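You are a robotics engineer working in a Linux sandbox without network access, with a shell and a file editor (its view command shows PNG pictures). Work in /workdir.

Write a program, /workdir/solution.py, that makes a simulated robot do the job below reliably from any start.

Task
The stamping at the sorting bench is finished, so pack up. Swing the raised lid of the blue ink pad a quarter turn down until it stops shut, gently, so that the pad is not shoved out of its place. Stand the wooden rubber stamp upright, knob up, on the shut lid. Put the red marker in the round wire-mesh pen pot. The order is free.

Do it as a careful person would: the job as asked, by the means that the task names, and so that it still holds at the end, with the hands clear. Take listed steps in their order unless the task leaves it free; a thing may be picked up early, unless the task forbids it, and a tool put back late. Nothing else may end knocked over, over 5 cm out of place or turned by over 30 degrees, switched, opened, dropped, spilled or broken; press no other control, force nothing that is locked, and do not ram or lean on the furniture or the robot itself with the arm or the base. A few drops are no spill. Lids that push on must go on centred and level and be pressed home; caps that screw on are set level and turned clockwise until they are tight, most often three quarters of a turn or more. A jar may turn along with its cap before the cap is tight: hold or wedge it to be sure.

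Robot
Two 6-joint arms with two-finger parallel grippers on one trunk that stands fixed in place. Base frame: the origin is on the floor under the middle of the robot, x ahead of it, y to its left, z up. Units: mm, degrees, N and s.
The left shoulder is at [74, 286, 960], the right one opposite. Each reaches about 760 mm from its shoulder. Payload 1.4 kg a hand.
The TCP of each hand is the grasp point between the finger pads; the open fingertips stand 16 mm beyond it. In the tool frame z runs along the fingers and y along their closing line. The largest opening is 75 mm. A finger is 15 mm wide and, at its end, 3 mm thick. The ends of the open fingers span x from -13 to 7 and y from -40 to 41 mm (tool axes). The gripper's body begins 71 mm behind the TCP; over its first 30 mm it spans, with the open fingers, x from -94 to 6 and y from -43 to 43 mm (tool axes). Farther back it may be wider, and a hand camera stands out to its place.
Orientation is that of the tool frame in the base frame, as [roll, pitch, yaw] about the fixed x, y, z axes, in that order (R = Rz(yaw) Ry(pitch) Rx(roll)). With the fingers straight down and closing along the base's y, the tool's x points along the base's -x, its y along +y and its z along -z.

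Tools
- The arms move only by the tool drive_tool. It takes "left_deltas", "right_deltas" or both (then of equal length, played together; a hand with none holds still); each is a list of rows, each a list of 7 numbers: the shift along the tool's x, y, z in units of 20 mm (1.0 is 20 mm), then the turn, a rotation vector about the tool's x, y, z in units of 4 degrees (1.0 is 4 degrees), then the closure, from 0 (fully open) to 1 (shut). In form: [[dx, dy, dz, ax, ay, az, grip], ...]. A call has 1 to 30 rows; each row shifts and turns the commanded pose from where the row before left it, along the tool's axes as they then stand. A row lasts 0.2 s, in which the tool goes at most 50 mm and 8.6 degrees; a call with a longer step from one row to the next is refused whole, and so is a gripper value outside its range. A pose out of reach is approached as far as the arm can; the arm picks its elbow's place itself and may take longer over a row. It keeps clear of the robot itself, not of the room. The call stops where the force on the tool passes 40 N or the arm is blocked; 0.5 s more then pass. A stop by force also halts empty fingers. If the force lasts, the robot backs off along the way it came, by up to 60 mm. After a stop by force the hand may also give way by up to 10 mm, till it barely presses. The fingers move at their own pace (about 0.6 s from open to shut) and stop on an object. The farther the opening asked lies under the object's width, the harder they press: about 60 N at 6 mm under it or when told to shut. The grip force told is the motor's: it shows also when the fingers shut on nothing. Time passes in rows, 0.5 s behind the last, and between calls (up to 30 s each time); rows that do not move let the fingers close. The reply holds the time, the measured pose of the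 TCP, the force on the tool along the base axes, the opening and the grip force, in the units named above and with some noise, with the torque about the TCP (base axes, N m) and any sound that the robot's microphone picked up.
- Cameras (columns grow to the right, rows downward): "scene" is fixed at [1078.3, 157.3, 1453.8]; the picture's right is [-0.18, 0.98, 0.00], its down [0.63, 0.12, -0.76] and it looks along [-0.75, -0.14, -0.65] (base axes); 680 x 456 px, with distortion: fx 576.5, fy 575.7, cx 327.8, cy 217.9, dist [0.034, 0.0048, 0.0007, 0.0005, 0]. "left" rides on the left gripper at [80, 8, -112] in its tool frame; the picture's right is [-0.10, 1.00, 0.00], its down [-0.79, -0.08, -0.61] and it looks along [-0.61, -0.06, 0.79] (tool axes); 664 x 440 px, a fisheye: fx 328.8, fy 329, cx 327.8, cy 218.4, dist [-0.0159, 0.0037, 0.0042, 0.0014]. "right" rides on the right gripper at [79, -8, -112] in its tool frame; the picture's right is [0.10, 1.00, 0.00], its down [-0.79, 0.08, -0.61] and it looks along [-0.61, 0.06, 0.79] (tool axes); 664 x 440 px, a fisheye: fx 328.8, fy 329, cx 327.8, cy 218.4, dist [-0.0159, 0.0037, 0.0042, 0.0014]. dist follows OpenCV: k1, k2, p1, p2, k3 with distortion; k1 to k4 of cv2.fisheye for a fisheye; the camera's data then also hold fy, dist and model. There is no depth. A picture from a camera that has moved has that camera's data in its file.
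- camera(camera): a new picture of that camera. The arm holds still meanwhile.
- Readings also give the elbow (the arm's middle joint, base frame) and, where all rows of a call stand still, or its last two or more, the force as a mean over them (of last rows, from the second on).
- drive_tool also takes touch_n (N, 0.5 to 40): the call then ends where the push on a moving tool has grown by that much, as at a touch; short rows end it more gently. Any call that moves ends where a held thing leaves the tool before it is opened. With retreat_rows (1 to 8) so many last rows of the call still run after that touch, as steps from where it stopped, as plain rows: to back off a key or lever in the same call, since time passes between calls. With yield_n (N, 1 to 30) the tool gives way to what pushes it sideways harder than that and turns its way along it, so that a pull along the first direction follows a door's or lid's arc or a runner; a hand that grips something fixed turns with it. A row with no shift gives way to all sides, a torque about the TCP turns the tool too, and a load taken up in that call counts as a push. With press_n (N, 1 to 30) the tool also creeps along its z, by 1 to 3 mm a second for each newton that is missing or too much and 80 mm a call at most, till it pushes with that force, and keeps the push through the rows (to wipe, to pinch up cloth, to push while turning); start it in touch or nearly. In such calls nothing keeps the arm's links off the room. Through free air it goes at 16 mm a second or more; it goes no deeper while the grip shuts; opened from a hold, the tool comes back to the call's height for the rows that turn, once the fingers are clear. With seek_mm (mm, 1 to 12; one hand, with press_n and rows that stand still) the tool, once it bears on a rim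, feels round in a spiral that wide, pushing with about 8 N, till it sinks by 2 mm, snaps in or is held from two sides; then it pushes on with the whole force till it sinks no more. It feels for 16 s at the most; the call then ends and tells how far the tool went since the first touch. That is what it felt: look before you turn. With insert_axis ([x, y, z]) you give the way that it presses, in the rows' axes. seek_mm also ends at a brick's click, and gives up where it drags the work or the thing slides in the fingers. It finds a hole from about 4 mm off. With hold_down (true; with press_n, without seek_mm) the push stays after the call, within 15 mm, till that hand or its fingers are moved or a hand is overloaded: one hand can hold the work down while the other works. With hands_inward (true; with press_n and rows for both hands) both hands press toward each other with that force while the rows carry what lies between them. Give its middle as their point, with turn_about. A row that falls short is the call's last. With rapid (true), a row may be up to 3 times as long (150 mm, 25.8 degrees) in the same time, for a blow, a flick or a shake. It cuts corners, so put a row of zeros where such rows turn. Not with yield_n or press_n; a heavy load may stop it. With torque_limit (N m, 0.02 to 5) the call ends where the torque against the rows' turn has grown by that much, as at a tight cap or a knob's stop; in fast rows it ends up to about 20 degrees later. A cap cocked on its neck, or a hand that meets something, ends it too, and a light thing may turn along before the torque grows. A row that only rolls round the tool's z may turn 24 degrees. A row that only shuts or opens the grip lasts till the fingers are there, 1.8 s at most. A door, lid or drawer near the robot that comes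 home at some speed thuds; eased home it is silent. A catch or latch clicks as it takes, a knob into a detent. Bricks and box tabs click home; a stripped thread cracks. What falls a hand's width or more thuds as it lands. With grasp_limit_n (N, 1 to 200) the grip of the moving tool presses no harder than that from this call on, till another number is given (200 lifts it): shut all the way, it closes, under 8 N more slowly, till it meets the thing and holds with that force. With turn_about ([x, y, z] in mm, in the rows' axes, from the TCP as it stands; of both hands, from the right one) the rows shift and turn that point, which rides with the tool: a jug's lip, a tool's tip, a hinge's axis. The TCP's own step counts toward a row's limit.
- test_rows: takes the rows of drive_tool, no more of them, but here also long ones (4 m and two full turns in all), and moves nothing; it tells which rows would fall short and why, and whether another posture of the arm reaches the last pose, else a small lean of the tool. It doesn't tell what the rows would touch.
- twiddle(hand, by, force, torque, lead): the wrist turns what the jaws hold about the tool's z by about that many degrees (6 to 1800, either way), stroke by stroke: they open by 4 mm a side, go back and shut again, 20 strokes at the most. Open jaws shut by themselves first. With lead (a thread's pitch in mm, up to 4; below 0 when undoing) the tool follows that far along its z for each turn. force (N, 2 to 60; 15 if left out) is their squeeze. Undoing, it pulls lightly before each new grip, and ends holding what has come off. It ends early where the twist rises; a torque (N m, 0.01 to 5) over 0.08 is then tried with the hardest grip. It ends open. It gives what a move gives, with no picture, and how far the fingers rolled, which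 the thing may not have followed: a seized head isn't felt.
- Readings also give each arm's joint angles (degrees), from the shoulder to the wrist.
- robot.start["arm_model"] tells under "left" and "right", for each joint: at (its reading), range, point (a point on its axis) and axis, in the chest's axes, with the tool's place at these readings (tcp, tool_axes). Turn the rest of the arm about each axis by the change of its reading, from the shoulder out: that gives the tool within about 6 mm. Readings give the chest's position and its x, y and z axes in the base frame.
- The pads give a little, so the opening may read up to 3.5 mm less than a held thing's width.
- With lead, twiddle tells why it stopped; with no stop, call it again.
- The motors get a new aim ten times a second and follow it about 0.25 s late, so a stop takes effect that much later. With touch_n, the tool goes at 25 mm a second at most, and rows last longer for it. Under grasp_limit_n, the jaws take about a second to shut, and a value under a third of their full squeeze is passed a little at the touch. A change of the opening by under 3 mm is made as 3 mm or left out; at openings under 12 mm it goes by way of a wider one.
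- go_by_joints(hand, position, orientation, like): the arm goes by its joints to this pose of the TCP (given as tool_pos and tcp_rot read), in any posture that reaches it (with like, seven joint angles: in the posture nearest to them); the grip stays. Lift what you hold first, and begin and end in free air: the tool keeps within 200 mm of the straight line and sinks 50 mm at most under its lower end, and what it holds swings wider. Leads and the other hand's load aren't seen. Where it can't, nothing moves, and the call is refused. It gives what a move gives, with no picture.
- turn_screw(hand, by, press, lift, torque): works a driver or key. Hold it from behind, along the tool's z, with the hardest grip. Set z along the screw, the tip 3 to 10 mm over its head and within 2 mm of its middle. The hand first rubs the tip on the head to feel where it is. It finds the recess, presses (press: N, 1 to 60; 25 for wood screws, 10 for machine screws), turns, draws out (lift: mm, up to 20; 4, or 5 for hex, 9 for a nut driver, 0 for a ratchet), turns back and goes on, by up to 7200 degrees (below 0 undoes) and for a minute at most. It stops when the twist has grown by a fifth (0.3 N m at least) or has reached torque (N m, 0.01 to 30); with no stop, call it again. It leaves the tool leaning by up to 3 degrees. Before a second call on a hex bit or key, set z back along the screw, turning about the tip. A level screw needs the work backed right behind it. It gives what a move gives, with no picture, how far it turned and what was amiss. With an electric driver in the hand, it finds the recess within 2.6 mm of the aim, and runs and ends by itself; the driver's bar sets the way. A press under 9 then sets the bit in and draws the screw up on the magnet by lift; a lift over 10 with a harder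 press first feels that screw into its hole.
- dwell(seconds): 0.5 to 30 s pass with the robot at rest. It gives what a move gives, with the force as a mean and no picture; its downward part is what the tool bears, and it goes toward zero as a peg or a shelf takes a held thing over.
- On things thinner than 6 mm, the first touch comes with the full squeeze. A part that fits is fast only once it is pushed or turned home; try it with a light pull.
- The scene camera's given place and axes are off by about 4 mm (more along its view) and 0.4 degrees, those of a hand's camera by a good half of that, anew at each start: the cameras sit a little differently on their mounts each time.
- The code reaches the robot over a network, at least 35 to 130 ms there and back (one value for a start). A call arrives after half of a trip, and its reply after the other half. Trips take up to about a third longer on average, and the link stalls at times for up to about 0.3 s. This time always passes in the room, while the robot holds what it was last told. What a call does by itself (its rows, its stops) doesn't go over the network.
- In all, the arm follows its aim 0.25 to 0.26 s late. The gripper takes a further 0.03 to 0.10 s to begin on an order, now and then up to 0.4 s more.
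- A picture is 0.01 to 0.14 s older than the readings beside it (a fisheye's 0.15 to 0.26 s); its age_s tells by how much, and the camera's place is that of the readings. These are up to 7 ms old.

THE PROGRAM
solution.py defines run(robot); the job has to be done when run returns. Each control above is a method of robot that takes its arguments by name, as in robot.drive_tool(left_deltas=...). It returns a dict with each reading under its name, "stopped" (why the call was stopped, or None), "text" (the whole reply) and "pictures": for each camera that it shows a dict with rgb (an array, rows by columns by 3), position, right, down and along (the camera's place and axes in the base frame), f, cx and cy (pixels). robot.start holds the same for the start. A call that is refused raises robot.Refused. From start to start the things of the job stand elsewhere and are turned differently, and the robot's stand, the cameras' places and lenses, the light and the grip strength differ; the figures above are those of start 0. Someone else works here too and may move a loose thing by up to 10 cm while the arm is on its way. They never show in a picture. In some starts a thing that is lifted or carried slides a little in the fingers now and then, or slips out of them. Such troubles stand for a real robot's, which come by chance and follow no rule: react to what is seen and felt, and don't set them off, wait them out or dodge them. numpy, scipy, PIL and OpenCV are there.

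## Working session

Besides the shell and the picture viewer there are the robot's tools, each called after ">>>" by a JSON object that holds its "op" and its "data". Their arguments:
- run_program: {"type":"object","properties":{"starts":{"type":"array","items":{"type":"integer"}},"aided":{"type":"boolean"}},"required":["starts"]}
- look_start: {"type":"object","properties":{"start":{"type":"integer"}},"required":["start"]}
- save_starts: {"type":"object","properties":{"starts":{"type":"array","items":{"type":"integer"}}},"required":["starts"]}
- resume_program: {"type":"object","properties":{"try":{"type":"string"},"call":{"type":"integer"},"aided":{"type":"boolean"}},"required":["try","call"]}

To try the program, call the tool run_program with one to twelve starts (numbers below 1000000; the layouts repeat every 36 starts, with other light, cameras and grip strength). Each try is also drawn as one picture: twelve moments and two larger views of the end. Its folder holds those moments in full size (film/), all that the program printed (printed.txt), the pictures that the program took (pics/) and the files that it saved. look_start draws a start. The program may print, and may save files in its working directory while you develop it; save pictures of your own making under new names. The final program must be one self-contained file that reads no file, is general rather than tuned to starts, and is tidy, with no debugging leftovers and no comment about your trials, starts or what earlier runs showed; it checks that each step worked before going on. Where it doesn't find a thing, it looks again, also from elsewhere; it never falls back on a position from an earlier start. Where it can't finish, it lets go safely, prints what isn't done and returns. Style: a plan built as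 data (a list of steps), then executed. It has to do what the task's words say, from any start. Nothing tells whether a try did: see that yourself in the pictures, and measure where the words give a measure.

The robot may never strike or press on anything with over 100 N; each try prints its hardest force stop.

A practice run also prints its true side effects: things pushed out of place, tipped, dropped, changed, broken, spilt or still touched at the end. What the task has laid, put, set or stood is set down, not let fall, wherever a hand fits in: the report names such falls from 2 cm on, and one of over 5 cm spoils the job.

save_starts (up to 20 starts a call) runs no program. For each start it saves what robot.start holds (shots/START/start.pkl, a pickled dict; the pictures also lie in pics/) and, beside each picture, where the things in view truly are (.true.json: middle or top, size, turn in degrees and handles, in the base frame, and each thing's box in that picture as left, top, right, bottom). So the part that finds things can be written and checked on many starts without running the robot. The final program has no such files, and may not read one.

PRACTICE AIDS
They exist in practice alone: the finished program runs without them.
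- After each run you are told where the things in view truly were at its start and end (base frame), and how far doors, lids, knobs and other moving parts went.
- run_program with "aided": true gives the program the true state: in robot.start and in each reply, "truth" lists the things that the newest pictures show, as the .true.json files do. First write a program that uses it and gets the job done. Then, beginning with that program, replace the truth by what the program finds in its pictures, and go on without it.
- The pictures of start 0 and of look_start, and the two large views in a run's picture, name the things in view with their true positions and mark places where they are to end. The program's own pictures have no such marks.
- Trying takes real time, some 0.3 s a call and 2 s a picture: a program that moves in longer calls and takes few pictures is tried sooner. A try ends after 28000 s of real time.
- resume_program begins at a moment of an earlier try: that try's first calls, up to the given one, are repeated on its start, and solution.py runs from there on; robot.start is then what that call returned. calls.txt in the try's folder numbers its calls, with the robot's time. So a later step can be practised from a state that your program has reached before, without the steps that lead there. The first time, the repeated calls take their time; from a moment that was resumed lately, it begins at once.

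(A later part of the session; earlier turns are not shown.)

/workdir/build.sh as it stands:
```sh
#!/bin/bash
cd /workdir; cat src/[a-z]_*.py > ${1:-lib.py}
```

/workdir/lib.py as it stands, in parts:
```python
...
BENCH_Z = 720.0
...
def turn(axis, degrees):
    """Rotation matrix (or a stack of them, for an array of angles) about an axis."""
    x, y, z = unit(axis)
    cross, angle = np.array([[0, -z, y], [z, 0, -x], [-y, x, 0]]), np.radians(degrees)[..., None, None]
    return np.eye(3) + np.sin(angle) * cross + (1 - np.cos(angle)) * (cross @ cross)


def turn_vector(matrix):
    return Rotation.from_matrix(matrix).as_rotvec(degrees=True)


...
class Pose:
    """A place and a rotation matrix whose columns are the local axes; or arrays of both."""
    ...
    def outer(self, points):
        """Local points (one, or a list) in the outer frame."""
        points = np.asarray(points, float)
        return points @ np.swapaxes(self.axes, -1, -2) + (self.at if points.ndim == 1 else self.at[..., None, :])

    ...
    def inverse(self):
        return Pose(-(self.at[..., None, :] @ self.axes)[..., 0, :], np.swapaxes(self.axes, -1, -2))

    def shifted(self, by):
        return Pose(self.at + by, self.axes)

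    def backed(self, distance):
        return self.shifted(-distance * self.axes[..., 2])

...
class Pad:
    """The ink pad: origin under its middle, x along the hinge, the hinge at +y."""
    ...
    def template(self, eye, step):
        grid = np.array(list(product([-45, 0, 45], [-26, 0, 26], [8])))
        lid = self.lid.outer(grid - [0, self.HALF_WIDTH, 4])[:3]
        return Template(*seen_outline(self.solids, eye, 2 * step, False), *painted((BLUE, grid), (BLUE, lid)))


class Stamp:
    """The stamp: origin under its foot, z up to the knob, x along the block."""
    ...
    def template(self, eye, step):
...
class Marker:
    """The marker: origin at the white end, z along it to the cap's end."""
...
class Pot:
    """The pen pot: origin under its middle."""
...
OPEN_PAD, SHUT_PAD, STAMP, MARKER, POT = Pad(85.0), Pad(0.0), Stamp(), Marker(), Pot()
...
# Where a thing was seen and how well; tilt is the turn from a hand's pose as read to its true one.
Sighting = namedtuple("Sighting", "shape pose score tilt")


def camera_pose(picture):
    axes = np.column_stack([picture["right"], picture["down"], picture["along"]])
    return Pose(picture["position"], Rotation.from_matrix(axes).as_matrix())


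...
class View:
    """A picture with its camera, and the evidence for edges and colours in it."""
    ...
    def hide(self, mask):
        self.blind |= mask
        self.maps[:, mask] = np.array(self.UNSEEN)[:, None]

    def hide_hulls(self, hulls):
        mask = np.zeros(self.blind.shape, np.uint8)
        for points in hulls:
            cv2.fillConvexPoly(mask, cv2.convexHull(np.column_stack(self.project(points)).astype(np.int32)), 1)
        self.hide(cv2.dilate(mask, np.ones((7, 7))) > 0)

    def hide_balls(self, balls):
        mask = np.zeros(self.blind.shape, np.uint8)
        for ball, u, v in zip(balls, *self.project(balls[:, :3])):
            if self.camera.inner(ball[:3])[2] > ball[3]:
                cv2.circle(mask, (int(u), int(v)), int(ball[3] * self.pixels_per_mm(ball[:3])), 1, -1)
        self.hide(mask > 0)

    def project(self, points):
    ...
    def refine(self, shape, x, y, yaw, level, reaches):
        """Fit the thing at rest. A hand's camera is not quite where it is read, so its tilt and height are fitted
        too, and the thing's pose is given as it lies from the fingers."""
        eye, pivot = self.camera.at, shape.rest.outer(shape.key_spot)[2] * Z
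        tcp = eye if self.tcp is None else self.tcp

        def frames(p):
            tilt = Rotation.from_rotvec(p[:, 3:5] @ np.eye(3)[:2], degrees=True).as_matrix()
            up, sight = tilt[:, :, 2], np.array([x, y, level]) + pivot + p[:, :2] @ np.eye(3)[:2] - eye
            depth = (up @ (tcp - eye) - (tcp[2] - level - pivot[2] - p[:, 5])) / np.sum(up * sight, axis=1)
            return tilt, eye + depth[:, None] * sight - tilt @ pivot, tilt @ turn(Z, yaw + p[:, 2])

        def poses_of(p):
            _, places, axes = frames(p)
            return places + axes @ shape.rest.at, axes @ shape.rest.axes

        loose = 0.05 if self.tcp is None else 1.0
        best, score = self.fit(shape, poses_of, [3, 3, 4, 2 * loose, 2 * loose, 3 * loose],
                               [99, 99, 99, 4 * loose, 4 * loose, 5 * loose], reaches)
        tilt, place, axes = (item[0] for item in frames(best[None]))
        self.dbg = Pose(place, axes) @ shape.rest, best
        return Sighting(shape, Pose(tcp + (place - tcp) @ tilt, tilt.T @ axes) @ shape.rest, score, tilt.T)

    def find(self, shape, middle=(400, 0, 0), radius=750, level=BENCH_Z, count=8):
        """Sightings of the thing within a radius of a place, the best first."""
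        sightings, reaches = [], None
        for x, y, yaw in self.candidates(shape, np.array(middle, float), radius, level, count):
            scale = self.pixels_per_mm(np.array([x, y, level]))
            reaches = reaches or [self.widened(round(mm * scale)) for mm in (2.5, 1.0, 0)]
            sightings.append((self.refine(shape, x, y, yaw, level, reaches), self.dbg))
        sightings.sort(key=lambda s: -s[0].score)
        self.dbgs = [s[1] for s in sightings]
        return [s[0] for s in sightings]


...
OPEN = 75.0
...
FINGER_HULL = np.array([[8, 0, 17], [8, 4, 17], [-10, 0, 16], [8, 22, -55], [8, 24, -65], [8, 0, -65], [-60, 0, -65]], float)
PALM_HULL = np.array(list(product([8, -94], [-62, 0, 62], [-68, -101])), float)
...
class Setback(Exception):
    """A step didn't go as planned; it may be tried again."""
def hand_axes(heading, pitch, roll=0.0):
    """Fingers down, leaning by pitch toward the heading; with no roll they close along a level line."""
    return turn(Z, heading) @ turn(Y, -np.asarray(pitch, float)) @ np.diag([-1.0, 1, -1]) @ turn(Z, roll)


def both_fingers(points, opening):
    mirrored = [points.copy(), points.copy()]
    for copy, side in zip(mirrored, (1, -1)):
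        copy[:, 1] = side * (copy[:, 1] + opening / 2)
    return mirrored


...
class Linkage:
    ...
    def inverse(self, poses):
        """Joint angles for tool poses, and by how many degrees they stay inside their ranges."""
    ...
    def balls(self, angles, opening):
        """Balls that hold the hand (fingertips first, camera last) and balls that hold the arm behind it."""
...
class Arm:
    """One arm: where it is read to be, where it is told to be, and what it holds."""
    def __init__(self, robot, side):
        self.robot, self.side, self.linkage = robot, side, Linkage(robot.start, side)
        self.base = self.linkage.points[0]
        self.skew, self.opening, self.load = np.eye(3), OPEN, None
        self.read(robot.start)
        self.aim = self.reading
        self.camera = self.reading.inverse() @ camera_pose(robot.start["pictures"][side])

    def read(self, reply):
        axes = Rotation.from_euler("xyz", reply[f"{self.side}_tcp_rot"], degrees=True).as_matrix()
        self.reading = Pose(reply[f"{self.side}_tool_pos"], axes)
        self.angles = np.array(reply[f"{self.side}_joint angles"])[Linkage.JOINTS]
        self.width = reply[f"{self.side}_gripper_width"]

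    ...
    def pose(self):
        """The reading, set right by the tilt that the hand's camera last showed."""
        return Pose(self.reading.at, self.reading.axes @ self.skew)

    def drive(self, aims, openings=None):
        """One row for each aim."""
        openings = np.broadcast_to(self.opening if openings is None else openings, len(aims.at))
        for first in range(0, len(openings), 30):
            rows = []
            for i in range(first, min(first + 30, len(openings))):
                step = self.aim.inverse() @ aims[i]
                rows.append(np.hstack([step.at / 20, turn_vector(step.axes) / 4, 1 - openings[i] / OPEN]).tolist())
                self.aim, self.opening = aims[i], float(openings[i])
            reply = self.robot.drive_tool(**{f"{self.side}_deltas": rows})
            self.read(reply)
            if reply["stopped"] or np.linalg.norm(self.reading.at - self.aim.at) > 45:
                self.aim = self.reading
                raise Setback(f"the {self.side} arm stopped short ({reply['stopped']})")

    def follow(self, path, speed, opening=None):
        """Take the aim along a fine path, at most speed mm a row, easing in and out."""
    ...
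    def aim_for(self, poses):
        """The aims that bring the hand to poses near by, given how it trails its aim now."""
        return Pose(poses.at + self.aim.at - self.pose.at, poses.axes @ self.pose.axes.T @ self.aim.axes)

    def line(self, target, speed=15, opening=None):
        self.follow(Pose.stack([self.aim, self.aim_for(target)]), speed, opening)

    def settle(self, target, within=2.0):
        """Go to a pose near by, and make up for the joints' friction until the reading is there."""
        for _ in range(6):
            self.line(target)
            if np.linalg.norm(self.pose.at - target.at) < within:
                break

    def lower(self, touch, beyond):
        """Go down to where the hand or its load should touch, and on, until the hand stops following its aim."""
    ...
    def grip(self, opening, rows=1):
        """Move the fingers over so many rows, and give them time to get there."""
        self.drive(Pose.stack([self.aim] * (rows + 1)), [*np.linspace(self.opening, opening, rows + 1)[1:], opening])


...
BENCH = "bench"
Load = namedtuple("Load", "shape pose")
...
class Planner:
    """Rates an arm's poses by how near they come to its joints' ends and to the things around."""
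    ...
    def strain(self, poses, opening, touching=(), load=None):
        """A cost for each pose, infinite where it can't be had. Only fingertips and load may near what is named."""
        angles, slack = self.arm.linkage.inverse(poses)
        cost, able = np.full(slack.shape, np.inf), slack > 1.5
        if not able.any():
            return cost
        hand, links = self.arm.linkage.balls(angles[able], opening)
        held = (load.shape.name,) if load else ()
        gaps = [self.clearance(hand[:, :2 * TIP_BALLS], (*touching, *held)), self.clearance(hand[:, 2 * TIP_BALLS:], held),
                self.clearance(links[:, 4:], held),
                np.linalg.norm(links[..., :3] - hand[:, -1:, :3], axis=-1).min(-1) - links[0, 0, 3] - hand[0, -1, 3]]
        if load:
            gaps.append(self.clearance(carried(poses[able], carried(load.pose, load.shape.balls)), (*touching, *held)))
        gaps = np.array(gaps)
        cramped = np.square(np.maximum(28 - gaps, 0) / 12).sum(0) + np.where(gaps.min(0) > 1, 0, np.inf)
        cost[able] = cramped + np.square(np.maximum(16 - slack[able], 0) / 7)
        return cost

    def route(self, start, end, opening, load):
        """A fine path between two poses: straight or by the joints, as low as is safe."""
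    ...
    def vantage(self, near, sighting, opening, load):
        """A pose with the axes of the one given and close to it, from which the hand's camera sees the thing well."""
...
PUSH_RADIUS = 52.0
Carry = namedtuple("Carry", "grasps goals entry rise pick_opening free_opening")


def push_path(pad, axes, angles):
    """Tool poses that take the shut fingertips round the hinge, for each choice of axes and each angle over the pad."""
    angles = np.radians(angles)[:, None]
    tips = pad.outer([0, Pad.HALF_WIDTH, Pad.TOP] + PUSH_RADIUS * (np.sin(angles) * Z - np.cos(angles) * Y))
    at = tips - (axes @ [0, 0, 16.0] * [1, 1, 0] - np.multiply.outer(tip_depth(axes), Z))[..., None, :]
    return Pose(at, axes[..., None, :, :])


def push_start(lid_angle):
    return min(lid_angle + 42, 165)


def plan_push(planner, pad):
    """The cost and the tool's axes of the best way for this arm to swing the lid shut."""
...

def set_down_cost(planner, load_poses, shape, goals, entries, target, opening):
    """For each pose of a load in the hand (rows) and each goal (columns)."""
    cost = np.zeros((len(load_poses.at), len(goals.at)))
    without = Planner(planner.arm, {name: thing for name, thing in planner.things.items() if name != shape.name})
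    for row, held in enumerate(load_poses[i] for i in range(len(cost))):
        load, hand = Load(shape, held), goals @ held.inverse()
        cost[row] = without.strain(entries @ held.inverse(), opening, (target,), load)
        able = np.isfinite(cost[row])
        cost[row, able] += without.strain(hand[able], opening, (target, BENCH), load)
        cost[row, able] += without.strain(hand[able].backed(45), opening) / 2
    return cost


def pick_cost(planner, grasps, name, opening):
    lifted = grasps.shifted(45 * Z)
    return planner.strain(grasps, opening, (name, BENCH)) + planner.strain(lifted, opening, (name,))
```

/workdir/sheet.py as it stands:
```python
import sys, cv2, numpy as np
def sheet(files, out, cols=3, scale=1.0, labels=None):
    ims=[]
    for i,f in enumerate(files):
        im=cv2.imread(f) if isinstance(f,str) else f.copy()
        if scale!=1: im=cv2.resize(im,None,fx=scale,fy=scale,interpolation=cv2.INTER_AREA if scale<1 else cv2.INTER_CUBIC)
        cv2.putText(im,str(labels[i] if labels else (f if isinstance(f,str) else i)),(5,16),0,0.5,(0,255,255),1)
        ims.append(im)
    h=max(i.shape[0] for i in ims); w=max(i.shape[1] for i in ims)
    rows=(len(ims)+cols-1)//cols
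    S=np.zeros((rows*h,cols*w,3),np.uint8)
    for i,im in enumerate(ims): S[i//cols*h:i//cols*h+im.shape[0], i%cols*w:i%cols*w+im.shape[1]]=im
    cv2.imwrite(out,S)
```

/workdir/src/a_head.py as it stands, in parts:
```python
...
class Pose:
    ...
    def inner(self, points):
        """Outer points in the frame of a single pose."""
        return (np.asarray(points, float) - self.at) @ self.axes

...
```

```bash
cd /workdir && python - <<'E'
import re
p='src/c_view.py'; s=open(p).read()
s=s.replace("        self.dbg = Pose(place, axes) @ shape.rest, best\n","")
s=s.replace("""            sightings.append((self.refine(shape, x, y, yaw, level, reaches), self.dbg))
        sightings.sort(key=lambda s: -s[0].score)
        self.dbgs = [s[1] for s in sightings]
        return [s[0] for s in sightings]
""","""            sightings.append(self.refine(shape, x, y, yaw, level, reaches))
        return sorted(sightings, key=lambda sighting: -sighting.score)
""")
s=s.replace('''Sighting = namedtuple("Sighting", "shape pose score tilt")
''','''class Sighting(namedtuple("Sighting", "shape pose score tilt")):
    @property
    def place(self):
        return self.pose.outer(self.shape.key_spot)
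''')
open(p,'w').write(s)
p='src/e_plan.py'; s=open(p).read()
s=s.replace('Carry = namedtuple("Carry", "grasps goals entry rise pick_opening free_opening")\n','')
s=s.replace("angles, slack = self.arm.linkage.inverse(poses)","angles, slack = self.arm.linkage.inverse(self.arm.as_read(poses))")
open(p,'w').write(s)
p='src/d_arm.py'; s=open(p).read()
s=s.replace('''    def drive(self, aims, openings=None):''','''    def as_read(self, poses):
        return Pose(poses.at, poses.axes @ self.skew.T)

    def drive(self, aims, openings=None):''')
open(p,'w').write(s)
E
cat > src/f_job.py <<'E'


# ---------------------------------------------------------------- the job

# How a thing is taken and where it goes: openings to take it and to let it go, and its width in the grip.
Errand = namedtuple("Errand", "name grasps target goals wide free width")
MARKER_TO_POT = Errand(Marker.name, marker_grasps, Pot.name, in_pot, 44.0, 36.0, (8.0, 19.0))
STAMP_TO_LID = Errand(Stamp.name, stamp_grasps, Pad.name, on_lid, 66.0, 56.0, (24.0, 37.0))


class Job:
    def __init__(self, robot):
        self.robot, self.things = robot, {}
        self.arms = [Arm(robot, side) for side in ("left", "right")]

    # ---- moving about

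    def planner(self, arm):
        return Planner(arm, self.things)

    def travel(self, arm, target, opening=None):
        opening = arm.opening if opening is None else opening
        path = self.planner(arm).route(arm.pose, target, max(opening, arm.width), arm.load)
        arm.follow(arm.as_read(path), 22 if arm.load else 35, opening)

    def park(self, *arms):
        for arm in arms:
            heading = 50 * np.sign(arm.base[1])
            home = Pose([*(arm.base + turn(Z, heading) @ X * 230)[:2], 1020], hand_axes(heading, 0))
            if np.linalg.norm(arm.pose.at - home.at) > 40:
                self.travel(arm, home, OPEN)

    def take_turn(self, arm):
        self.park(*(other for other in self.arms if other is not arm))

    # ---- looking

    def view(self, arm=None):
        camera = arm.side if arm else "scene"
        picture = self.robot.camera(camera=camera)["pictures"][camera]
        if arm:
            arm.reading = camera_pose(picture) @ arm.camera.inverse()
        view = View(picture, arm.reading.at if arm else None)
        for other in self.arms:
            if other is arm:
                view.hide_hulls(arm.reading.outer(hull) for hull in (*both_fingers(FINGER_HULL, arm.width), PALM_HULL))
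            else:
                view.hide_balls(np.vstack(other.linkage.balls(other.angles, other.width)))
        return view

    def survey(self):
        view = self.view()
        for shape in (OPEN_PAD, STAMP, MARKER, POT):
            self.things[shape.name] = view.find(shape)[0]

    def look(self, arm, name, radius, level=BENCH_Z):
        """Find a thing anew with a hand's camera; tell how far it is from where it was thought to be."""
        old = self.things[name]
        found = self.view(arm).find(old.shape, old.place, radius, level, 6 if radius > 40 else 3)
        if not found or found[0].score < 0.2:
            raise Setback(f"the {name} is not where it was")
        self.things[name] = new = found[0]
        arm.skew = arm.reading.axes.T @ new.tilt @ arm.reading.axes
        return np.linalg.norm(new.place - old.place)

    def inspect(self, arm, name, near, opening=None):
        opening = arm.opening if opening is None else opening
        self.travel(arm, self.planner(arm).vantage(near, self.things[name], max(opening, arm.width if arm.load else 0), arm.load), opening)
        return self.look(arm, name, 130)

    # ---- the lid

    def shut_lid(self):
        plans = [(*plan_push(self.planner(arm), self.things[Pad.name]), arm) for arm in self.arms]
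        cost, axes, arm = min(plans, key=lambda plan: plan[0])
        self.take_turn(arm)

        def arc():
            pad = self.things[Pad.name]
            return push_path(pad.pose, axes, np.linspace(push_start(pad.shape.lid_angle), 12, 24))

        self.inspect(arm, Pad.name, arc()[0].shifted(90 * Z), OPEN)
        cost, axes = plan_push(self.planner(arm), self.things[Pad.name])
        self.inspect(arm, Pad.name, arc()[0].shifted(55 * Z), OPEN)
        self.travel(arm, arc()[0].shifted(50 * Z), 0.0)
        arm.settle(arc()[0], 3)
        arm.follow(arm.aim_for(arc()), 5)
        pad = self.things[Pad.name] = self.things[Pad.name]._replace(shape=SHUT_PAD)
        arm.lower(push_path(pad.pose, axes, [0])[0], 12)
        arm.line(arm.pose.shifted(60 * Z))
        self.inspect(arm, Pad.name, arm.pose.shifted(20 * Z), OPEN)

    # ---- carrying

    def plan_carry(self, arm, errand):
        """The cost of this arm's best way to run an errand, and its grasp."""
        planner, thing = self.planner(arm), self.things[errand.name]
        grasps, cost = errand.grasps(thing.pose)
        cost = cost + pick_cost(planner, grasps, errand.name, errand.wide)
        goals, entries, goal_cost = errand.goals(self.things[errand.target].pose)
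        best = np.inf, None
        for i in np.argsort(cost):
            if cost[i] >= best[0]:
                break
            load = Load(thing.shape, grasps[i].inverse() @ thing.pose)
            total = cost[i] + np.min(goal_cost + set_down_cost(planner, load, goals, entries, errand.target, errand.free))
            best = min(best, (total, grasps[i]), key=lambda plan: plan[0])
        return best

    def plan_set_down(self, arm, errand):
        goals, entries, cost = errand.goals(self.things[errand.target].pose)
        cost = cost + set_down_cost(self.planner(arm), arm.load, goals, entries, errand.target, errand.free)
        cost += np.linalg.norm(turn_vector((goals @ arm.load.pose.inverse()).axes @ arm.pose.axes.T), axis=1) / 60
        i = cost.argmin()
        return goals[i] @ arm.load.pose.inverse(), entries[i] @ arm.load.pose.inverse()

    def pick(self, errand):
        plans = [(*self.plan_carry(arm, errand), arm) for arm in self.arms]
        cost, grasp, arm = min(plans, key=lambda plan: plan[0])
        self.take_turn(arm)
        self.inspect(arm, errand.name, grasp.shifted(100 * Z), OPEN)
        for height in (45, 25):
            cost, grasp = self.plan_carry(arm, errand)
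            if height > 30:
                self.travel(arm, grasp.shifted(height * Z), errand.wide)
            else:
                arm.settle(grasp.shifted(height * Z), 3)
            self.look(arm, errand.name, 20)
        cost, grasp = self.plan_carry(arm, errand)
        if errand is MARKER_TO_POT:
            arm.lower(grasp, 10)
            arm.line(arm.pose.shifted(3 * Z))
        else:
            arm.settle(grasp.shifted(15 * Z), 2)
            arm.settle(grasp, 2)
        arm.grip(0.0, 6)
        thing = self.things.pop(errand.name)
        held = arm.pose.inverse() @ thing.pose
        arm.load = Load(thing.shape, held)
        arm.line(arm.pose.shifted(45 * Z), 10)
        self.view(arm)
        return arm

    def carry(self, errand):
        arm = self.pick(errand)
        goal, entry = self.plan_set_down(arm, errand)
        self.inspect(arm, errand.target, entry)
        goal, entry = self.plan_set_down(arm, errand)
        self.travel(arm, entry)
        arm.settle(entry, 3)
        self.view(arm)
        self.view()
        arm.lower(goal, 15)
        self.view(arm)
        self.view()
        arm.grip(errand.free, 6)
        self.things[errand.name] = Sighting(arm.load.shape, arm.pose @ arm.load.pose, 0, np.eye(3))
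        arm.load = None
        arm.line(arm.pose.backed(50), 10)
        self.view(arm)
        arm.line(arm.pose.shifted(50 * Z), 20, OPEN)
        self.view(arm)


def run(robot):
    job = Job(robot)
    job.park(*job.arms)
    job.survey()
    job.shut_lid()
    job.carry(MARKER_TO_POT)
    job.carry(STAMP_TO_LID)
    job.park(*job.arms)
    job.view()
E
python - <<'E'
p='/workdir/src/e_plan.py'; s=open(p).read()
a=s.index("def set_down_cost"); b=s.index("def pick_cost")
s=s[:a]+'''def set_down_cost(planner, load, goals, entries, target, opening):
    hands = goals @ load.pose.inverse()
    cost = planner.strain(entries @ load.pose.inverse(), opening, (target,), load)
    able = np.isfinite(cost)
    cost[able] += planner.strain(hands[able], opening, (target, BENCH), load)
    cost[able] += planner.strain(hands[able].backed(45), opening, (load.shape.name,)) / 2
    return cost


'''+s[b:]
s=s.replace("angles = np.radians(angles)[:, None]","angles = np.radians(angles)[:, None]")
open(p,'w').write(s)
E
cat > devlog.py <<'E'


# ======== development only
import pickle, time, traceback, sys
LOG = dict(views=[], moves=[], notes=[])
TRUE = {}
def _true_pose(shape):
    t = TRUE.get(shape.name)
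    if t is None: return None
    c = np.array(t['centre'], float)
    if shape.name == 'red marker':
        R = turn(Z, t['yaw'] + 90); return Pose(np.array([*c[:2], 720]) + R @ X * 7.75, R) @ shape.rest
    return Pose(np.array([*c[:2], t['foot_top_z'][0]]), turn(Z, t['yaw']))
def _pp(p): return (np.array(p.at), np.array(p.axes))
class _Spy:
    def __init__(s, robot): s.robot, s.start, s.Refused, s.n, s.t = robot, robot.start, robot.Refused, 0, 0; s.note(robot.start)
    def note(s, r):
        tr = r.get('truth')
        if tr:
            for t in (tr['things'] if isinstance(tr, dict) and 'things' in tr else tr): TRUE[t['name']] = t
    def camera(s, **k):
        s.n += 1; r = s.robot.camera(**k); s.note(r); s.last = r; return r
    def drive_tool(s, **k):
        s.n += 1; r = s.robot.drive_tool(**k); s.t = r['t']
        side = 'left' if 'left_deltas' in k else 'right'
        a = [x for x in JOB.arms if x.side == side][0]
        LOG['moves'].append(dict(n=s.n, t=r['t'], side=side, aim=_pp(a.aim), rows=len(k[side + '_deltas']), pos=r[side + '_tool_pos'], rot=r[side + '_tcp_rot'], F=r[side + '_contact_force'],
            w=r[side + '_gripper_width'], g=r[side + '_grasp_force'], q=r[side + '_joint angles'], stopped=r['stopped'], where=[f.name for f in traceback.extract_stack()[-7:-1] if f.name not in ('drive', 'follow', 'wrap')],
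            extra={k: v for k, v in r.items() if not k.startswith(('left_', 'right_', 'right joints', 'left joints', 'chest')) and k not in ('text', 't', 'stopped', 'truth', 'pictures')}))
        return r
    def __getattr__(s, n): return getattr(s.robot, n)
_init = Job.__init__
def _i(self, robot):
    global JOB; JOB = self; _init(self, robot)
Job.__init__ = _i
_view = Job.view
def _v(self, arm=None, *a, **k):
    v = _view(self, arm, *a, **k)
    p = dict(v.picture); p['rgb'] = cv2.imencode('.png', np.asarray(p['rgb'], np.uint8))[1]
    v.entry = dict(n=self.robot.n, t=self.robot.t, cam=arm.side if arm else 'scene', picture=p, tcp=v.tcp, blind=np.packbits(v.blind), truth=self.robot.last.get('truth'), finds=[],
        arms={a.side: dict(reading=_pp(a.reading), skew=a.skew, width=a.width, angles=a.angles, load=a.load and (a.load.shape.name, _pp(a.load.pose))) for a in self.arms},
        things={n: (_pp(s.pose), getattr(s.shape, 'lid_angle', None)) for n, s in self.things.items()}, where=[f.name for f in traceback.extract_stack()[-5:-1]])
    LOG['views'].append(v.entry); return v
Job.view = _v
_find = View.find
def _f(self, shape, *a, **k):
    t0 = time.process_time(); f = _find(self, shape, *a, **k); q = _true_pose(shape)
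    if hasattr(self, 'entry'):
        self.entry['finds'].append(dict(name=shape.name, lid=getattr(shape, 'lid_angle', None), rest=_pp(shape.rest), args=(a, k), found=[(_pp(s.pose), s.score, s.tilt) for s in f]))
        s = f"  #{self.entry['n']} {self.entry['cam']} {shape.name[-6:]}{getattr(shape, 'lid_angle', '')} " + ' '.join(f'{x.score:.2f}' for x in f[:4])
        if f: s += f" at {f[0].place.round().astype(int).tolist()} tilt {turn_vector(f[0].tilt)[:2].round(1).tolist()}"
        if f and q is not None: s += f" err {(f[0].place - q.outer(shape.key_spot)).round().astype(int).tolist()} {turn_vector(f[0].pose.axes @ q.axes.T)[2]:.0f}"
        print(s + f' {time.process_time() - t0:.1f}s')
    return f
View.find = _f
if CHEAT:
    def _survey(self):
        self.view()
        for shape in (OPEN_PAD, STAMP, MARKER, POT): self.things[shape.name] = Sighting(shape, _true_pose(shape).shifted(np.array([8, -8, 0])), 1, np.eye(3))
    Job.survey = _survey
_run = run
def run(robot):
    try: _run(_Spy(robot))
    except Exception: traceback.print_exc(file=sys.stdout)
    finally: pickle.dump(LOG, open('log.pkl', 'wb'))
E
cat > mk.sh <<'E'
#!/bin/bash
cd /workdir; ./build.sh; (cat lib.py; echo "CHEAT=${1:-0}"; cat devlog.py) > solution.py; python -c "import solution"
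E
chmod +x mk.sh; ./mk.sh 1; python -c "
import pickle
L=pickle.load(open('runs/003_start0/log.pkl','rb')); print(type(L[0]['truth']), str(L[0]['truth'])[:300]); print({k:(v if k!='rgb' else v.dtype) for k,v in L[0]['pictures']['right'].items()})"
```

```text
<class 'list'> [{'name': 'ink pad lid', 'centre': [424.0, -157.0, 764.0], 'handles': [[430.0, -158.0, 800.0]], 'moves': 'turns', 'axis': [-0.13, -0.99, 0.0], 'pivot': [427.0, -158.0, 728.0], 'now': 85.0, 'shut_open': [0.0, 180.0]}, {'name': 'rubber stamp', 'centre': [567.0, -231.0, 759.0], 'size': [62.0, 32.0, 78.
{'position': array([ 319.4, -209.2, 1064.5]), 'right': array([-0.0994,  0.995 ,  0.0025]), 'down': array([0.7872, 0.0772, 0.6119]), 'along': array([ 0.6087,  0.0629, -0.7909]), 'f': 328.8, 'cx': 327.8, 'cy': 218.4, 'fy': 329.0, 'dist': array([-0.0159,  0.0037,  0.0042,  0.0014]), 'model': 'fisheye', 'age_s': 0.216, 'rgb': dtype('uint8')}
```

```bash
cd /workdir && ls src && wc -l solution.py && python -c "import solution; print('ok', solution.CHEAT)"
```

```text
a_head.py
b_shapes.py
c_view.py
d_arm.py
e_plan.py
f_job.py
1067 solution.py
ok 1
```

>>> {"op": "run_program", "data": {"starts": [0], "aided": true}}

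```text
start 0: the program ran to its end; ended at 167 s after 116 calls; force stops 0; side effects: none; picture: runs/004_start0/film.png
truly, at the start (base frame, mm): ink pad lid middle [424.0, -157.0, 764.0], turned to 85.0 degrees (shut 0.0, open 180.0); rubber stamp middle [567.0, -231.0, 759.0], turned 124.0 degrees; ink pad middle [463.0, -162.0, 726.0], turned 83.0 degrees; red marker middle [565.0, 55.0, 727.0], turned -90.0 degrees; pen pot middle [427.0, 309.0, 769.0], turned -148.0 degrees
truly, at the end (base frame, mm): ink pad lid middle [464.0, -162.0, 733.0], turned to -0.0 degrees (shut 0.0, open 180.0); rubber stamp middle [462.0, -163.0, 775.0], turned 114.0 degrees; ink pad middle [464.0, -162.0, 726.0], turned 83.0 degrees; red marker middle [419.0, 293.0, 802.0], turned 87.0 degrees; pen pot middle [427.0, 309.0, 769.0], turned -148.0 degrees; marker cap middle [437.0, 325.0, 746.0], turned 87.0 degrees
truly, parts that move: ink pad lid turns from 0 (shut) to 180 (open) degrees: 85 at the start, -0 to 85 on the way, -0 at the end; large catalogue cover turns from 0 (shut) to 178 (open) degrees: -0 at the start, -0 to -0 on the way, -0 at the end
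  #6 right nk pad85.0 0.78 0.77 0.77 0.76 at [462, -168, 727] tilt [-2.2, -0.9] err [-1, -6, -1] -3 1.2s
  #8 right nk pad85.0 0.69 0.68 0.68 0.67 at [461, -170, 727] tilt [-3.0, -0.9] err [-2, -8, -1] -3 1.2s
  #26 right nk pad0.0 0.66 0.66 0.66 0.66 at [463, -166, 727] tilt [-2.3, -1.5] err [-1, -4, -1] -3 0.5s
  #29 left marker 0.69 0.68 0.67 0.56 at [572, 62, 731] tilt [2.8, 0.2] err [-1, 7, 4] -3 0.2s
  #31 left marker 0.74 0.73 0.42 at [569, 63, 729] tilt [4.0, -0.0] err [-4, 8, 2] -3 0.2s
  #34 left marker 0.62 0.61 0.59 at [568, 58, 729] tilt [1.8, 0.4] err [-5, 3, 2] -3 0.2s
  #50 left en pot 0.50 0.50 0.50 0.49 at [425, 288, 728] tilt [-3.6, -0.4] err [-2, -21, 6] 148 0.1s
  #74 right  stamp 0.70 0.69 0.69 0.68 at [562, -236, 742] tilt [-2.5, 0.5] err [-5, -5, 2] -3 0.2s
  #76 right  stamp 0.71 0.67 0.46 at [570, -230, 736] tilt [-0.4, -1.2] err [3, 1, -4] -3 0.2s
  #78 right  stamp 0.69 0.69 0.42 at [567, -231, 738] tilt [0.4, -0.2] err [0, 0, -2] -4 0.2s
  #91 right nk pad0.0 0.77 0.76 0.76 0.76 at [465, -163, 727] tilt [-2.1, -0.8] err [1, -1, -1] -4 0.5s
```

View /workdir/runs/004_start0/film.png

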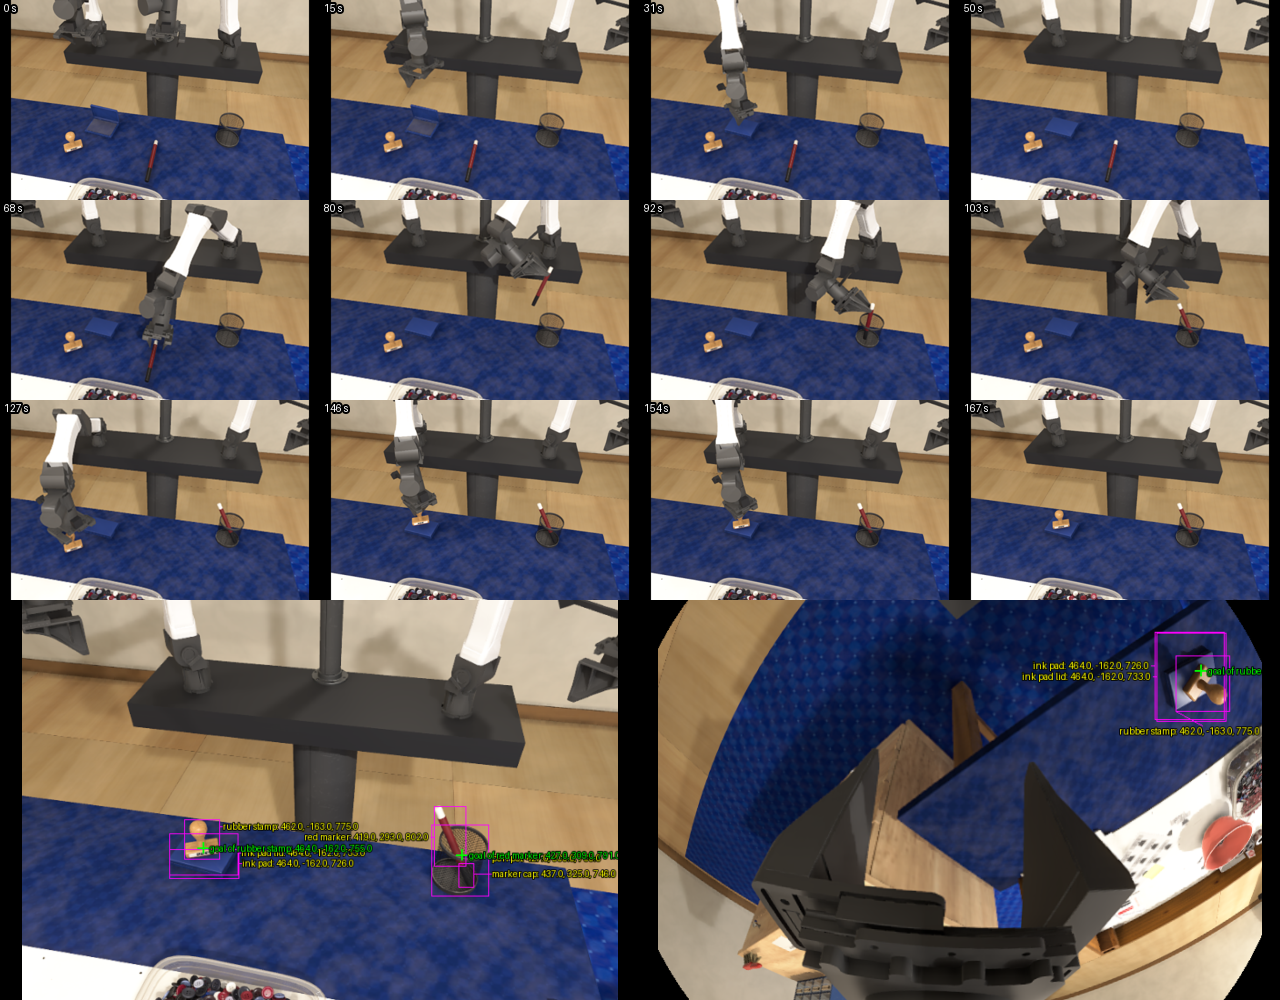

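```bash
cd /workdir && cat > show.py <<'E'
"""show.py RUN moves [from to] | views [n,...]"""
from dev import *
import glob
def load(run):
    L=pickle.load(open(glob.glob(f'/workdir/runs/{int(run):03d}_*')[0]+'/log.pkl','rb')); return L
def pic(e):
    p=dict(e['picture']); p['rgb']=cv2.imdecode(p['rgb'],1); return p
def blind(e,p): return np.unpackbits(e['blind'])[:p['rgb'].shape[0]*p['rgb'].shape[1]].reshape(p['rgb'].shape[:2]).astype(bool)
def mkview(e,mask=True):
    p=pic(e); v=View(p,e['tcp'])
    if mask: v.hide(blind(e,p))
    return v
def shape_of(f):
    if f['name']=='ink pad': return Pad(f['lid'])
    if f['name']=='rubber stamp': return STAMP
    return {'red marker':MARKER,'pen pot':POT}[f['name']]
class Light(View):
    def __init__(s,p): s.picture,s.camera=p,camera_pose(p)
def render(e,gain=1.3):
    p=pic(e); v=Light(p); im=np.clip(p['rgb'][:,:,::-1]*gain,0,255).astype(np.uint8).copy()
    cs,_=cv2.findContours(blind(e,p).astype(np.uint8),cv2.RETR_LIST,cv2.CHAIN_APPROX_NONE); cv2.drawContours(im,cs,-1,(255,0,255),1)
    def dots(sh,pose,col):
        t=sh.template(pose.inner(v.camera.at),3.5)
        for a,b in zip(*v.project(pose.outer(t.points))): cv2.circle(im,(int(round(a)),int(round(b))),1,col,-1)
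    for f in e['finds']:
        if f['found']: dots(shape_of(f),Pose(*f['found'][0][0]),(0,255,0))
    for a in e['arms'].values():
        if a['load']:
            pose=Pose(a['reading'][0],a['reading'][1]@a['skew'])@Pose(*a['load'][1])
            if e['cam']!='scene': pose=Pose(*a['reading'])@Pose(*a['load'][1])
            dots(MARKER if 'marker' in a['load'][0] else STAMP,pose,(0,255,255))
    return im
if __name__=='__main__':
    L=load(sys.argv[1])
    if sys.argv[2]=='moves':
        lo,hi=(map(int,sys.argv[3:5]) if len(sys.argv)>3 else (0,9999))
        for m in L['moves']:
            if lo<=m['n']<=hi:
                R=Rotation.from_euler('xyz',m['rot'],degrees=True).as_matrix()
                print(m['n'],m['t'],m['side'][0],m['rows'],'/'.join(m['where'][-3:]),m['pos'],'lag',(m['pos']-m['aim'][0]).round(1).tolist(),f"{np.linalg.norm(turn_vector(R@m['aim'][1].T)):.1f}",'F',np.round(m['F']).astype(int).tolist(),'w',m['w'],m['stopped'] or '',m['extra'] or '')
    else:
        ns=eval(sys.argv[3]) if len(sys.argv)>3 and sys.argv[3] else None
        E=[e for e in L['views'] if ns is None or e['n'] in ns]
        sc=float(sys.argv[4]) if len(sys.argv)>4 else (0.5 if len(E)>9 else 0.75 if len(E)>4 else 1)
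        sheet([render(e) for e in E],'v/s.png',cols=4 if sc<=0.5 else 3 if sc<1 else 2,scale=sc,labels=[f"{e['n']} {e['cam']} {e['where'][-1]}" for e in E]); print([e['n'] for e in E])
E
python show.py 4 moves; python show.py 4 views
```

```text
1 3.8 l 16 run/park/travel [206.9, 475.5, 1019.2] lag [-1.1, -0.9, -0.8] 0.3 F [-3, -5, -4] w 75.0  
2 7.2 r 14 run/park/travel [206.7, -473.7, 1020.6] lag [-1.2, 2.3, 0.6] 0.1 F [-2, 4, -3] w 75.0  
4 14.6 r 30 shut_lid/inspect/travel [375.1, -192.4, 888.1] lag [-2.9, -2.3, 1.7] 0.8 F [-5, -4, -1] w 75.0  
5 15.4 r 1 shut_lid/inspect/travel [378.8, -186.3, 886.0] lag [-3.2, -2.8, 2.7] 0.6 F [-4, -2, -1] w 75.0  
7 19.1 r 6 shut_lid/inspect/travel [390.2, -177.3, 847.2] lag [-0.2, 1.3, -0.1] 0.9 F [1, 1, 0] w 75.0  
9 22.2 r 1 run/shut_lid/travel [388.0, -162.4, 843.2] lag [-1.9, -2.2, 0.7] 0.2 F [-3, -2, 0] w 0.0  
10 23.7 r 5 shut_lid/settle/line [395.1, -159.0, 797.7] lag [3.2, -1.1, 5.8] 0.4 F [-1, 0, 2] w 0.0  
11 24.5 r 1 shut_lid/settle/line [389.7, -161.0, 792.0] lag [3.0, -1.9, 5.3] 0.4 F [-1, -1, 2] w 0.0  
12 30.6 r 28 run/run/shut_lid [466.6, -172.6, 759.4] lag [-1.2, -0.1, 2.8] 0.4 F [-3, 0, 2] w 0.0  {'heard': 'thud'}
13 31.4 r 1 lower/settle/line [469.0, -175.2, 762.4] lag [-4.2, -0.7, -3.8] 0.8 F [-1, 0, -2] w 0.0  
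14 32.2 r 1 lower/settle/line [472.4, -174.3, 767.5] lag [-3.8, -0.4, -5.3] 0.9 F [3, 2, -2] w 0.0  
15 33.1 r 2 shut_lid/lower/line [475.2, -174.5, 767.5] lag [-0.6, -0.4, 2.2] 0.3 F [-1, 0, 1] w 0.0  
16 33.9 r 1 shut_lid/lower/line [476.6, -173.9, 768.0] lag [2.3, 0.3, 5.7] 0.2 F [2, 1, 1] w 0.0  
17 34.6 r 1 shut_lid/lower/line [474.8, -173.9, 765.0] lag [2.0, 0.6, 5.7] 0.3 F [0, 1, 1] w 0.0  
18 35.4 r 1 shut_lid/lower/line [473.6, -174.0, 762.3] lag [2.3, 0.8, 6.0] 0.4 F [1, 1, 2] w 0.0  
19 36.2 r 1 shut_lid/lower/line [473.7, -173.5, 760.0] lag [3.2, 1.6, 6.7] 0.6 F [4, 1, 0] w 0.0  
20 37.0 r 1 shut_lid/lower/line [471.9, -175.1, 757.1] lag [2.2, 0.6, 6.8] 0.6 F [1, 1, 1] w 0.0  
21 37.7 r 1 shut_lid/lower/line [471.6, -175.3, 752.4] lag [1.9, 0.1, 5.1] 0.3 F [-1, 0, 2] w 0.0  
22 38.5 r 1 shut_lid/lower/line [471.8, -175.0, 751.4] lag [2.1, 0.4, 7.1] 0.4 F [-3, 0, 3] w 0.0  
23 39.2 r 1 shut_lid/lower/line [472.6, -175.3, 750.9] lag [2.9, 0.1, 9.6] 0.6 F [-5, -1, 4] w 0.0  
24 41.2 r 6 run/shut_lid/line [466.5, -176.7, 793.7] lag [-3.2, -1.3, -7.6] 1.0 F [2, 0, -4] w 0.0  
25 42.4 r 3 shut_lid/inspect/travel [407.2, -179.1, 812.8] lag [0.7, -2.4, -0.9] 0.8 F [5, 1, -1] w 74.8  
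27 49.7 r 27 take_turn/park/travel [207.5, -474.0, 1019.6] lag [-0.4, 2.0, -0.4] 0.4 F [-2, 4, -3] w 74.8  
28 54.5 l 21 pick/inspect/travel [485.1, 49.8, 839.6] lag [-1.9, 2.8, 2.2] 0.7 F [-4, 4, 1] w 75.0  
30 56.6 l 3 carry/pick/travel [516.3, 64.7, 791.7] lag [-1.7, -0.4, 5.4] 0.4 F [-6, 3, 1] w 43.9  
32 58.6 l 3 pick/settle/line [519.2, 62.3, 769.4] lag [1.6, -3.7, 9.9] 0.7 F [1, 0, 1] w 43.9  
33 59.4 l 1 pick/settle/line [516.5, 65.1, 763.7] lag [2.7, -4.2, 8.8] 0.9 F [3, -3, 1] w 43.9  
35 61.2 l 2 lower/settle/line [514.5, 64.0, 754.7] lag [1.7, -0.9, 5.9] 0.8 F [-9, 6, 2] w 43.9  
36 62.1 l 1 lower/settle/line [515.3, 60.5, 757.5] lag [2.1, -1.0, 6.0] 0.5 F [2, 0, 0] w 43.9  
37 63.0 l 2 pick/lower/line [515.9, 60.2, 750.8] lag [3.0, -1.5, 8.3] 0.5 F [-4, 3, 2] w 43.9  
38 63.8 l 1 pick/lower/line [516.6, 60.1, 748.6] lag [4.2, -1.9, 9.1] 0.6 F [2, 0, 2] w 43.9  
39 64.6 l 1 pick/lower/line [515.4, 60.6, 745.2] lag [3.9, -1.6, 8.7] 0.5 F [0, 0, 2] w 43.9  
40 65.3 l 1 pick/lower/line [515.1, 60.5, 741.8] lag [3.8, -1.8, 8.3] 0.5 F [1, 0, 2] w 43.9  
41 66.1 l 1 pick/lower/line [515.5, 60.1, 738.9] lag [4.2, -2.2, 8.4] 0.5 F [0, 0, 2] w 43.9  
42 66.8 l 1 pick/lower/line [515.5, 60.1, 738.7] lag [4.2, -2.2, 11.2] 0.6 F [2, 0, 4] w 43.9  
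43 67.6 l 1 pick/lower/line [515.5, 60.2, 738.6] lag [4.2, -2.1, 14.1] 0.5 F [1, 0, 5] w 43.9  
44 68.4 l 1 carry/pick/line [515.7, 60.4, 738.8] lag [4.4, -1.9, 11.3] 0.6 F [3, -2, 5] w 43.9  
45 70.9 l 7 carry/pick/grip [515.3, 64.1, 737.3] lag [4.0, 1.8, 9.8] 0.8 F [-1, 2, 3] w 13.1  
46 72.7 l 6 carry/pick/line [508.2, 67.1, 762.9] lag [-3.1, 4.8, -9.6] 1.4 F [3, -1, -4] w 13.1  
48 79.9 l 30 carry/inspect/travel [320.1, 262.8, 947.4] lag [-0.6, -1.0, -2.7] 0.8 F [3, -4, -2] w 13.1  
49 81.7 l 6 carry/inspect/travel [293.1, 291.8, 974.9] lag [-0.7, -0.3, -2.0] 1.0 F [1, -1, -1] w 13.1  
51 84.6 l 8 run/carry/travel [422.2, 278.7, 981.4] lag [-1.9, -0.2, -2.0] 0.7 F [-5, 5, 0] w 13.1  
52 85.4 l 1 carry/settle/line [425.3, 278.1, 982.5] lag [-0.7, -0.9, -2.9] 1.0 F [-3, 3, 0] w 13.1  
55 89.2 l 9 lower/settle/line [426.7, 279.1, 889.4] lag [0.9, -0.7, 2.6] 1.2 F [0, -2, 2] w 13.1  
56 89.9 l 1 lower/settle/line [424.8, 278.9, 882.9] lag [1.6, -0.6, 2.1] 1.0 F [1, 2, 2] w 13.1  
57 90.9 l 2 carry/lower/line [423.6, 280.0, 873.8] lag [1.1, 0.5, 1.5] 0.6 F [1, -1, 0] w 13.1  
58 91.7 l 1 carry/lower/line [423.0, 279.5, 871.6] lag [0.3, 0.6, 2.3] 0.4 F [-1, 2, 3] w 13.1  
59 92.7 l 1 carry/lower/line [423.4, 279.4, 871.4] lag [0.1, 0.8, 5.1] 0.3 F [-1, 1, 3] w 13.1  
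60 93.5 l 1 carry/lower/line [424.1, 278.9, 870.9] lag [0.5, 0.5, 7.6] 0.8 F [-2, 3, 4] w 13.1  
61 94.2 l 1 carry/lower/line [424.2, 278.1, 870.5] lag [0.6, -0.3, 10.2] 1.4 F [-2, 2, 5] w 13.1  
62 95.0 l 1 carry/lower/line [425.3, 278.9, 870.3] lag [1.8, 0.2, 13.0] 2.0 F [-1, 0, 4] w 13.1  
63 95.8 l 1 carry/lower/line [425.3, 278.8, 869.9] lag [2.4, 0.1, 15.6] 2.4 F [-2, 2, 6] w 13.1  
66 99.4 l 7 run/carry/grip [423.8, 279.4, 857.9] lag [0.9, 0.7, 3.6] 0.8 F [0, -1, 0] w 36.3  
67 101.3 l 7 run/carry/line [400.8, 241.4, 877.9] lag [1.1, 2.0, 3.3] 0.6 F [-2, 7, 3] w 36.3  
69 103.3 l 4 run/carry/line [399.4, 241.5, 921.6] lag [-0.3, 2.1, -3.0] 0.9 F [2, -1, -3] w 75.0  
71 110.6 l 30 take_turn/park/travel [269.4, 462.5, 966.3] lag [1.6, -1.5, -3.4] 1.0 F [0, 0, -1] w 75.0  
72 114.4 l 16 take_turn/park/travel [207.8, 477.0, 1015.8] lag [-0.2, 0.6, -4.2] 1.0 F [0, -2, -2] w 75.0  
73 119.2 r 21 pick/inspect/travel [548.3, -244.7, 885.6] lag [-1.3, -2.6, 3.4] 0.9 F [-10, -1, -2] w 74.8  
75 121.4 r 4 carry/pick/travel [559.1, -239.4, 835.3] lag [2.7, -2.2, 6.2] 0.9 F [1, 0, 3] w 65.8  
77 124.4 r 8 pick/settle/line [564.6, -234.0, 801.4] lag [1.4, -2.3, 4.1] 0.8 F [3, 0, 1] w 65.8  
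79 126.8 r 5 pick/settle/line [560.8, -235.7, 784.9] lag [-1.3, -2.1, -6.5] 1.2 F [14, 2, -3] w 65.8  
80 127.6 r 1 pick/settle/line [561.3, -234.8, 792.7] lag [-3.9, -0.7, -8.8] 1.4 F [7, 1, -3] w 65.8  
81 128.4 r 1 pick/settle/line [562.9, -236.6, 794.2] lag [-4.9, -1.1, -9.7] 1.6 F [-9, -1, -1] w 65.8  
82 129.3 r 2 pick/settle/line [567.3, -234.8, 785.7] lag [-1.5, 0.3, -4.1] 0.6 F [10, 2, -1] w 65.8  
83 130.1 r 1 pick/settle/line [565.9, -237.1, 785.1] lag [0.5, -0.6, 0.9] 0.2 F [-3, 0, 1] w 65.8  
84 130.9 r 1 pick/settle/line [564.3, -236.0, 784.6] lag [0.9, -0.4, 5.4] 0.5 F [-6, -1, 0] w 65.8  
85 131.7 r 1 pick/settle/line [566.0, -235.7, 782.5] lag [3.1, 0.1, 7.8] 1.1 F [1, 0, 2] w 65.8  
86 132.4 r 1 pick/settle/line [563.6, -235.9, 779.1] lag [2.8, 0.4, 6.8] 1.1 F [8, 0, 0] w 65.8  
87 135.2 r 7 carry/pick/grip [561.2, -236.3, 776.2] lag [0.4, -0.0, 3.9] 0.5 F [-7, 0, 1] w 29.2  
88 137.0 r 6 carry/pick/line [556.5, -237.0, 804.7] lag [-4.3, -0.7, -12.6] 1.5 F [0, 1, -2] w 29.2  
90 138.9 r 3 carry/inspect/travel [515.9, -232.1, 809.4] lag [-0.5, -1.6, -4.6] 0.9 F [11, 2, -2] w 29.2  
92 142.3 r 8 run/carry/travel [462.0, -168.6, 815.7] lag [3.2, -1.6, 1.3] 0.2 F [4, 1, -1] w 29.2  
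93 143.0 r 1 carry/settle/line [455.9, -168.0, 810.9] lag [0.3, -2.7, -2.3] 0.8 F [3, 0, -1] w 29.2  
94 143.9 r 1 carry/settle/line [456.5, -167.8, 810.8] lag [-2.0, -3.5, -5.9] 1.4 F [0, 0, -2] w 29.2  
95 144.6 r 1 carry/settle/line [457.2, -167.4, 811.6] lag [-3.6, -4.0, -8.8] 1.8 F [0, 0, -2] w 29.2  
96 145.4 r 1 carry/settle/line [459.9, -166.3, 815.8] lag [-2.5, -3.3, -7.4] 1.4 F [0, 0, -3] w 29.2  
99 147.4 r 1 lower/settle/line [460.4, -165.1, 815.4] lag [-0.6, -2.2, -3.1] 0.7 F [-4, -2, -1] w 29.2  
100 148.2 r 1 lower/settle/line [460.6, -166.1, 815.0] lag [1.2, -1.4, 1.5] 0.3 F [2, 0, -1] w 29.2  
101 148.9 r 1 lower/settle/line [460.9, -166.5, 813.6] lag [3.3, -0.9, 4.6] 0.6 F [3, 0, 1] w 29.2  
102 149.7 r 1 lower/settle/line [458.8, -166.8, 811.2] lag [3.3, -0.8, 5.4] 0.9 F [0, 1, 2] w 29.2  
103 150.7 r 2 carry/lower/line [457.1, -167.7, 801.6] lag [1.6, -1.5, 5.5] 0.8 F [1, 0, 3] w 29.2  
104 151.4 r 1 carry/lower/line [456.6, -168.0, 797.5] lag [0.2, -2.2, 4.4] 0.5 F [-1, -1, 1] w 29.2  
105 152.2 r 1 carry/lower/line [456.6, -167.4, 793.0] lag [-0.9, -2.1, 2.9] 0.4 F [-3, -2, 2] w 29.2  
106 153.0 r 1 carry/lower/line [456.6, -167.3, 792.9] lag [-0.9, -2.0, 5.8] 0.4 F [-3, -2, 2] w 29.2  
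107 153.7 r 1 carry/lower/line [456.7, -167.4, 792.7] lag [-0.8, -2.1, 8.6] 0.4 F [-3, -1, 5] w 29.2  
110 156.9 r 7 run/carry/grip [458.1, -166.8, 789.4] lag [0.6, -1.5, 5.3] 0.5 F [-1, -2, 2] w 55.7  
111 158.8 r 7 run/carry/line [449.3, -171.9, 825.1] lag [-3.4, -0.2, -8.3] 1.2 F [0, 0, -2] w 55.7  
113 160.8 r 4 run/carry/line [451.5, -171.5, 875.7] lag [-1.2, 0.2, -7.7] 1.4 F [0, 1, -2] w 74.5  
115 167.3 r 26 run/park/travel [206.3, -474.3, 1020.4] lag [-1.6, 1.7, 0.4] 0.4 F [0, 2, -1] w 74.5  
[3, 6, 8, 26, 29, 31, 34, 47, 50, 53, 54, 64, 65, 68, 70, 74, 76, 78, 89, 91, 97, 98, 108, 109, 112, 114, 116]
```

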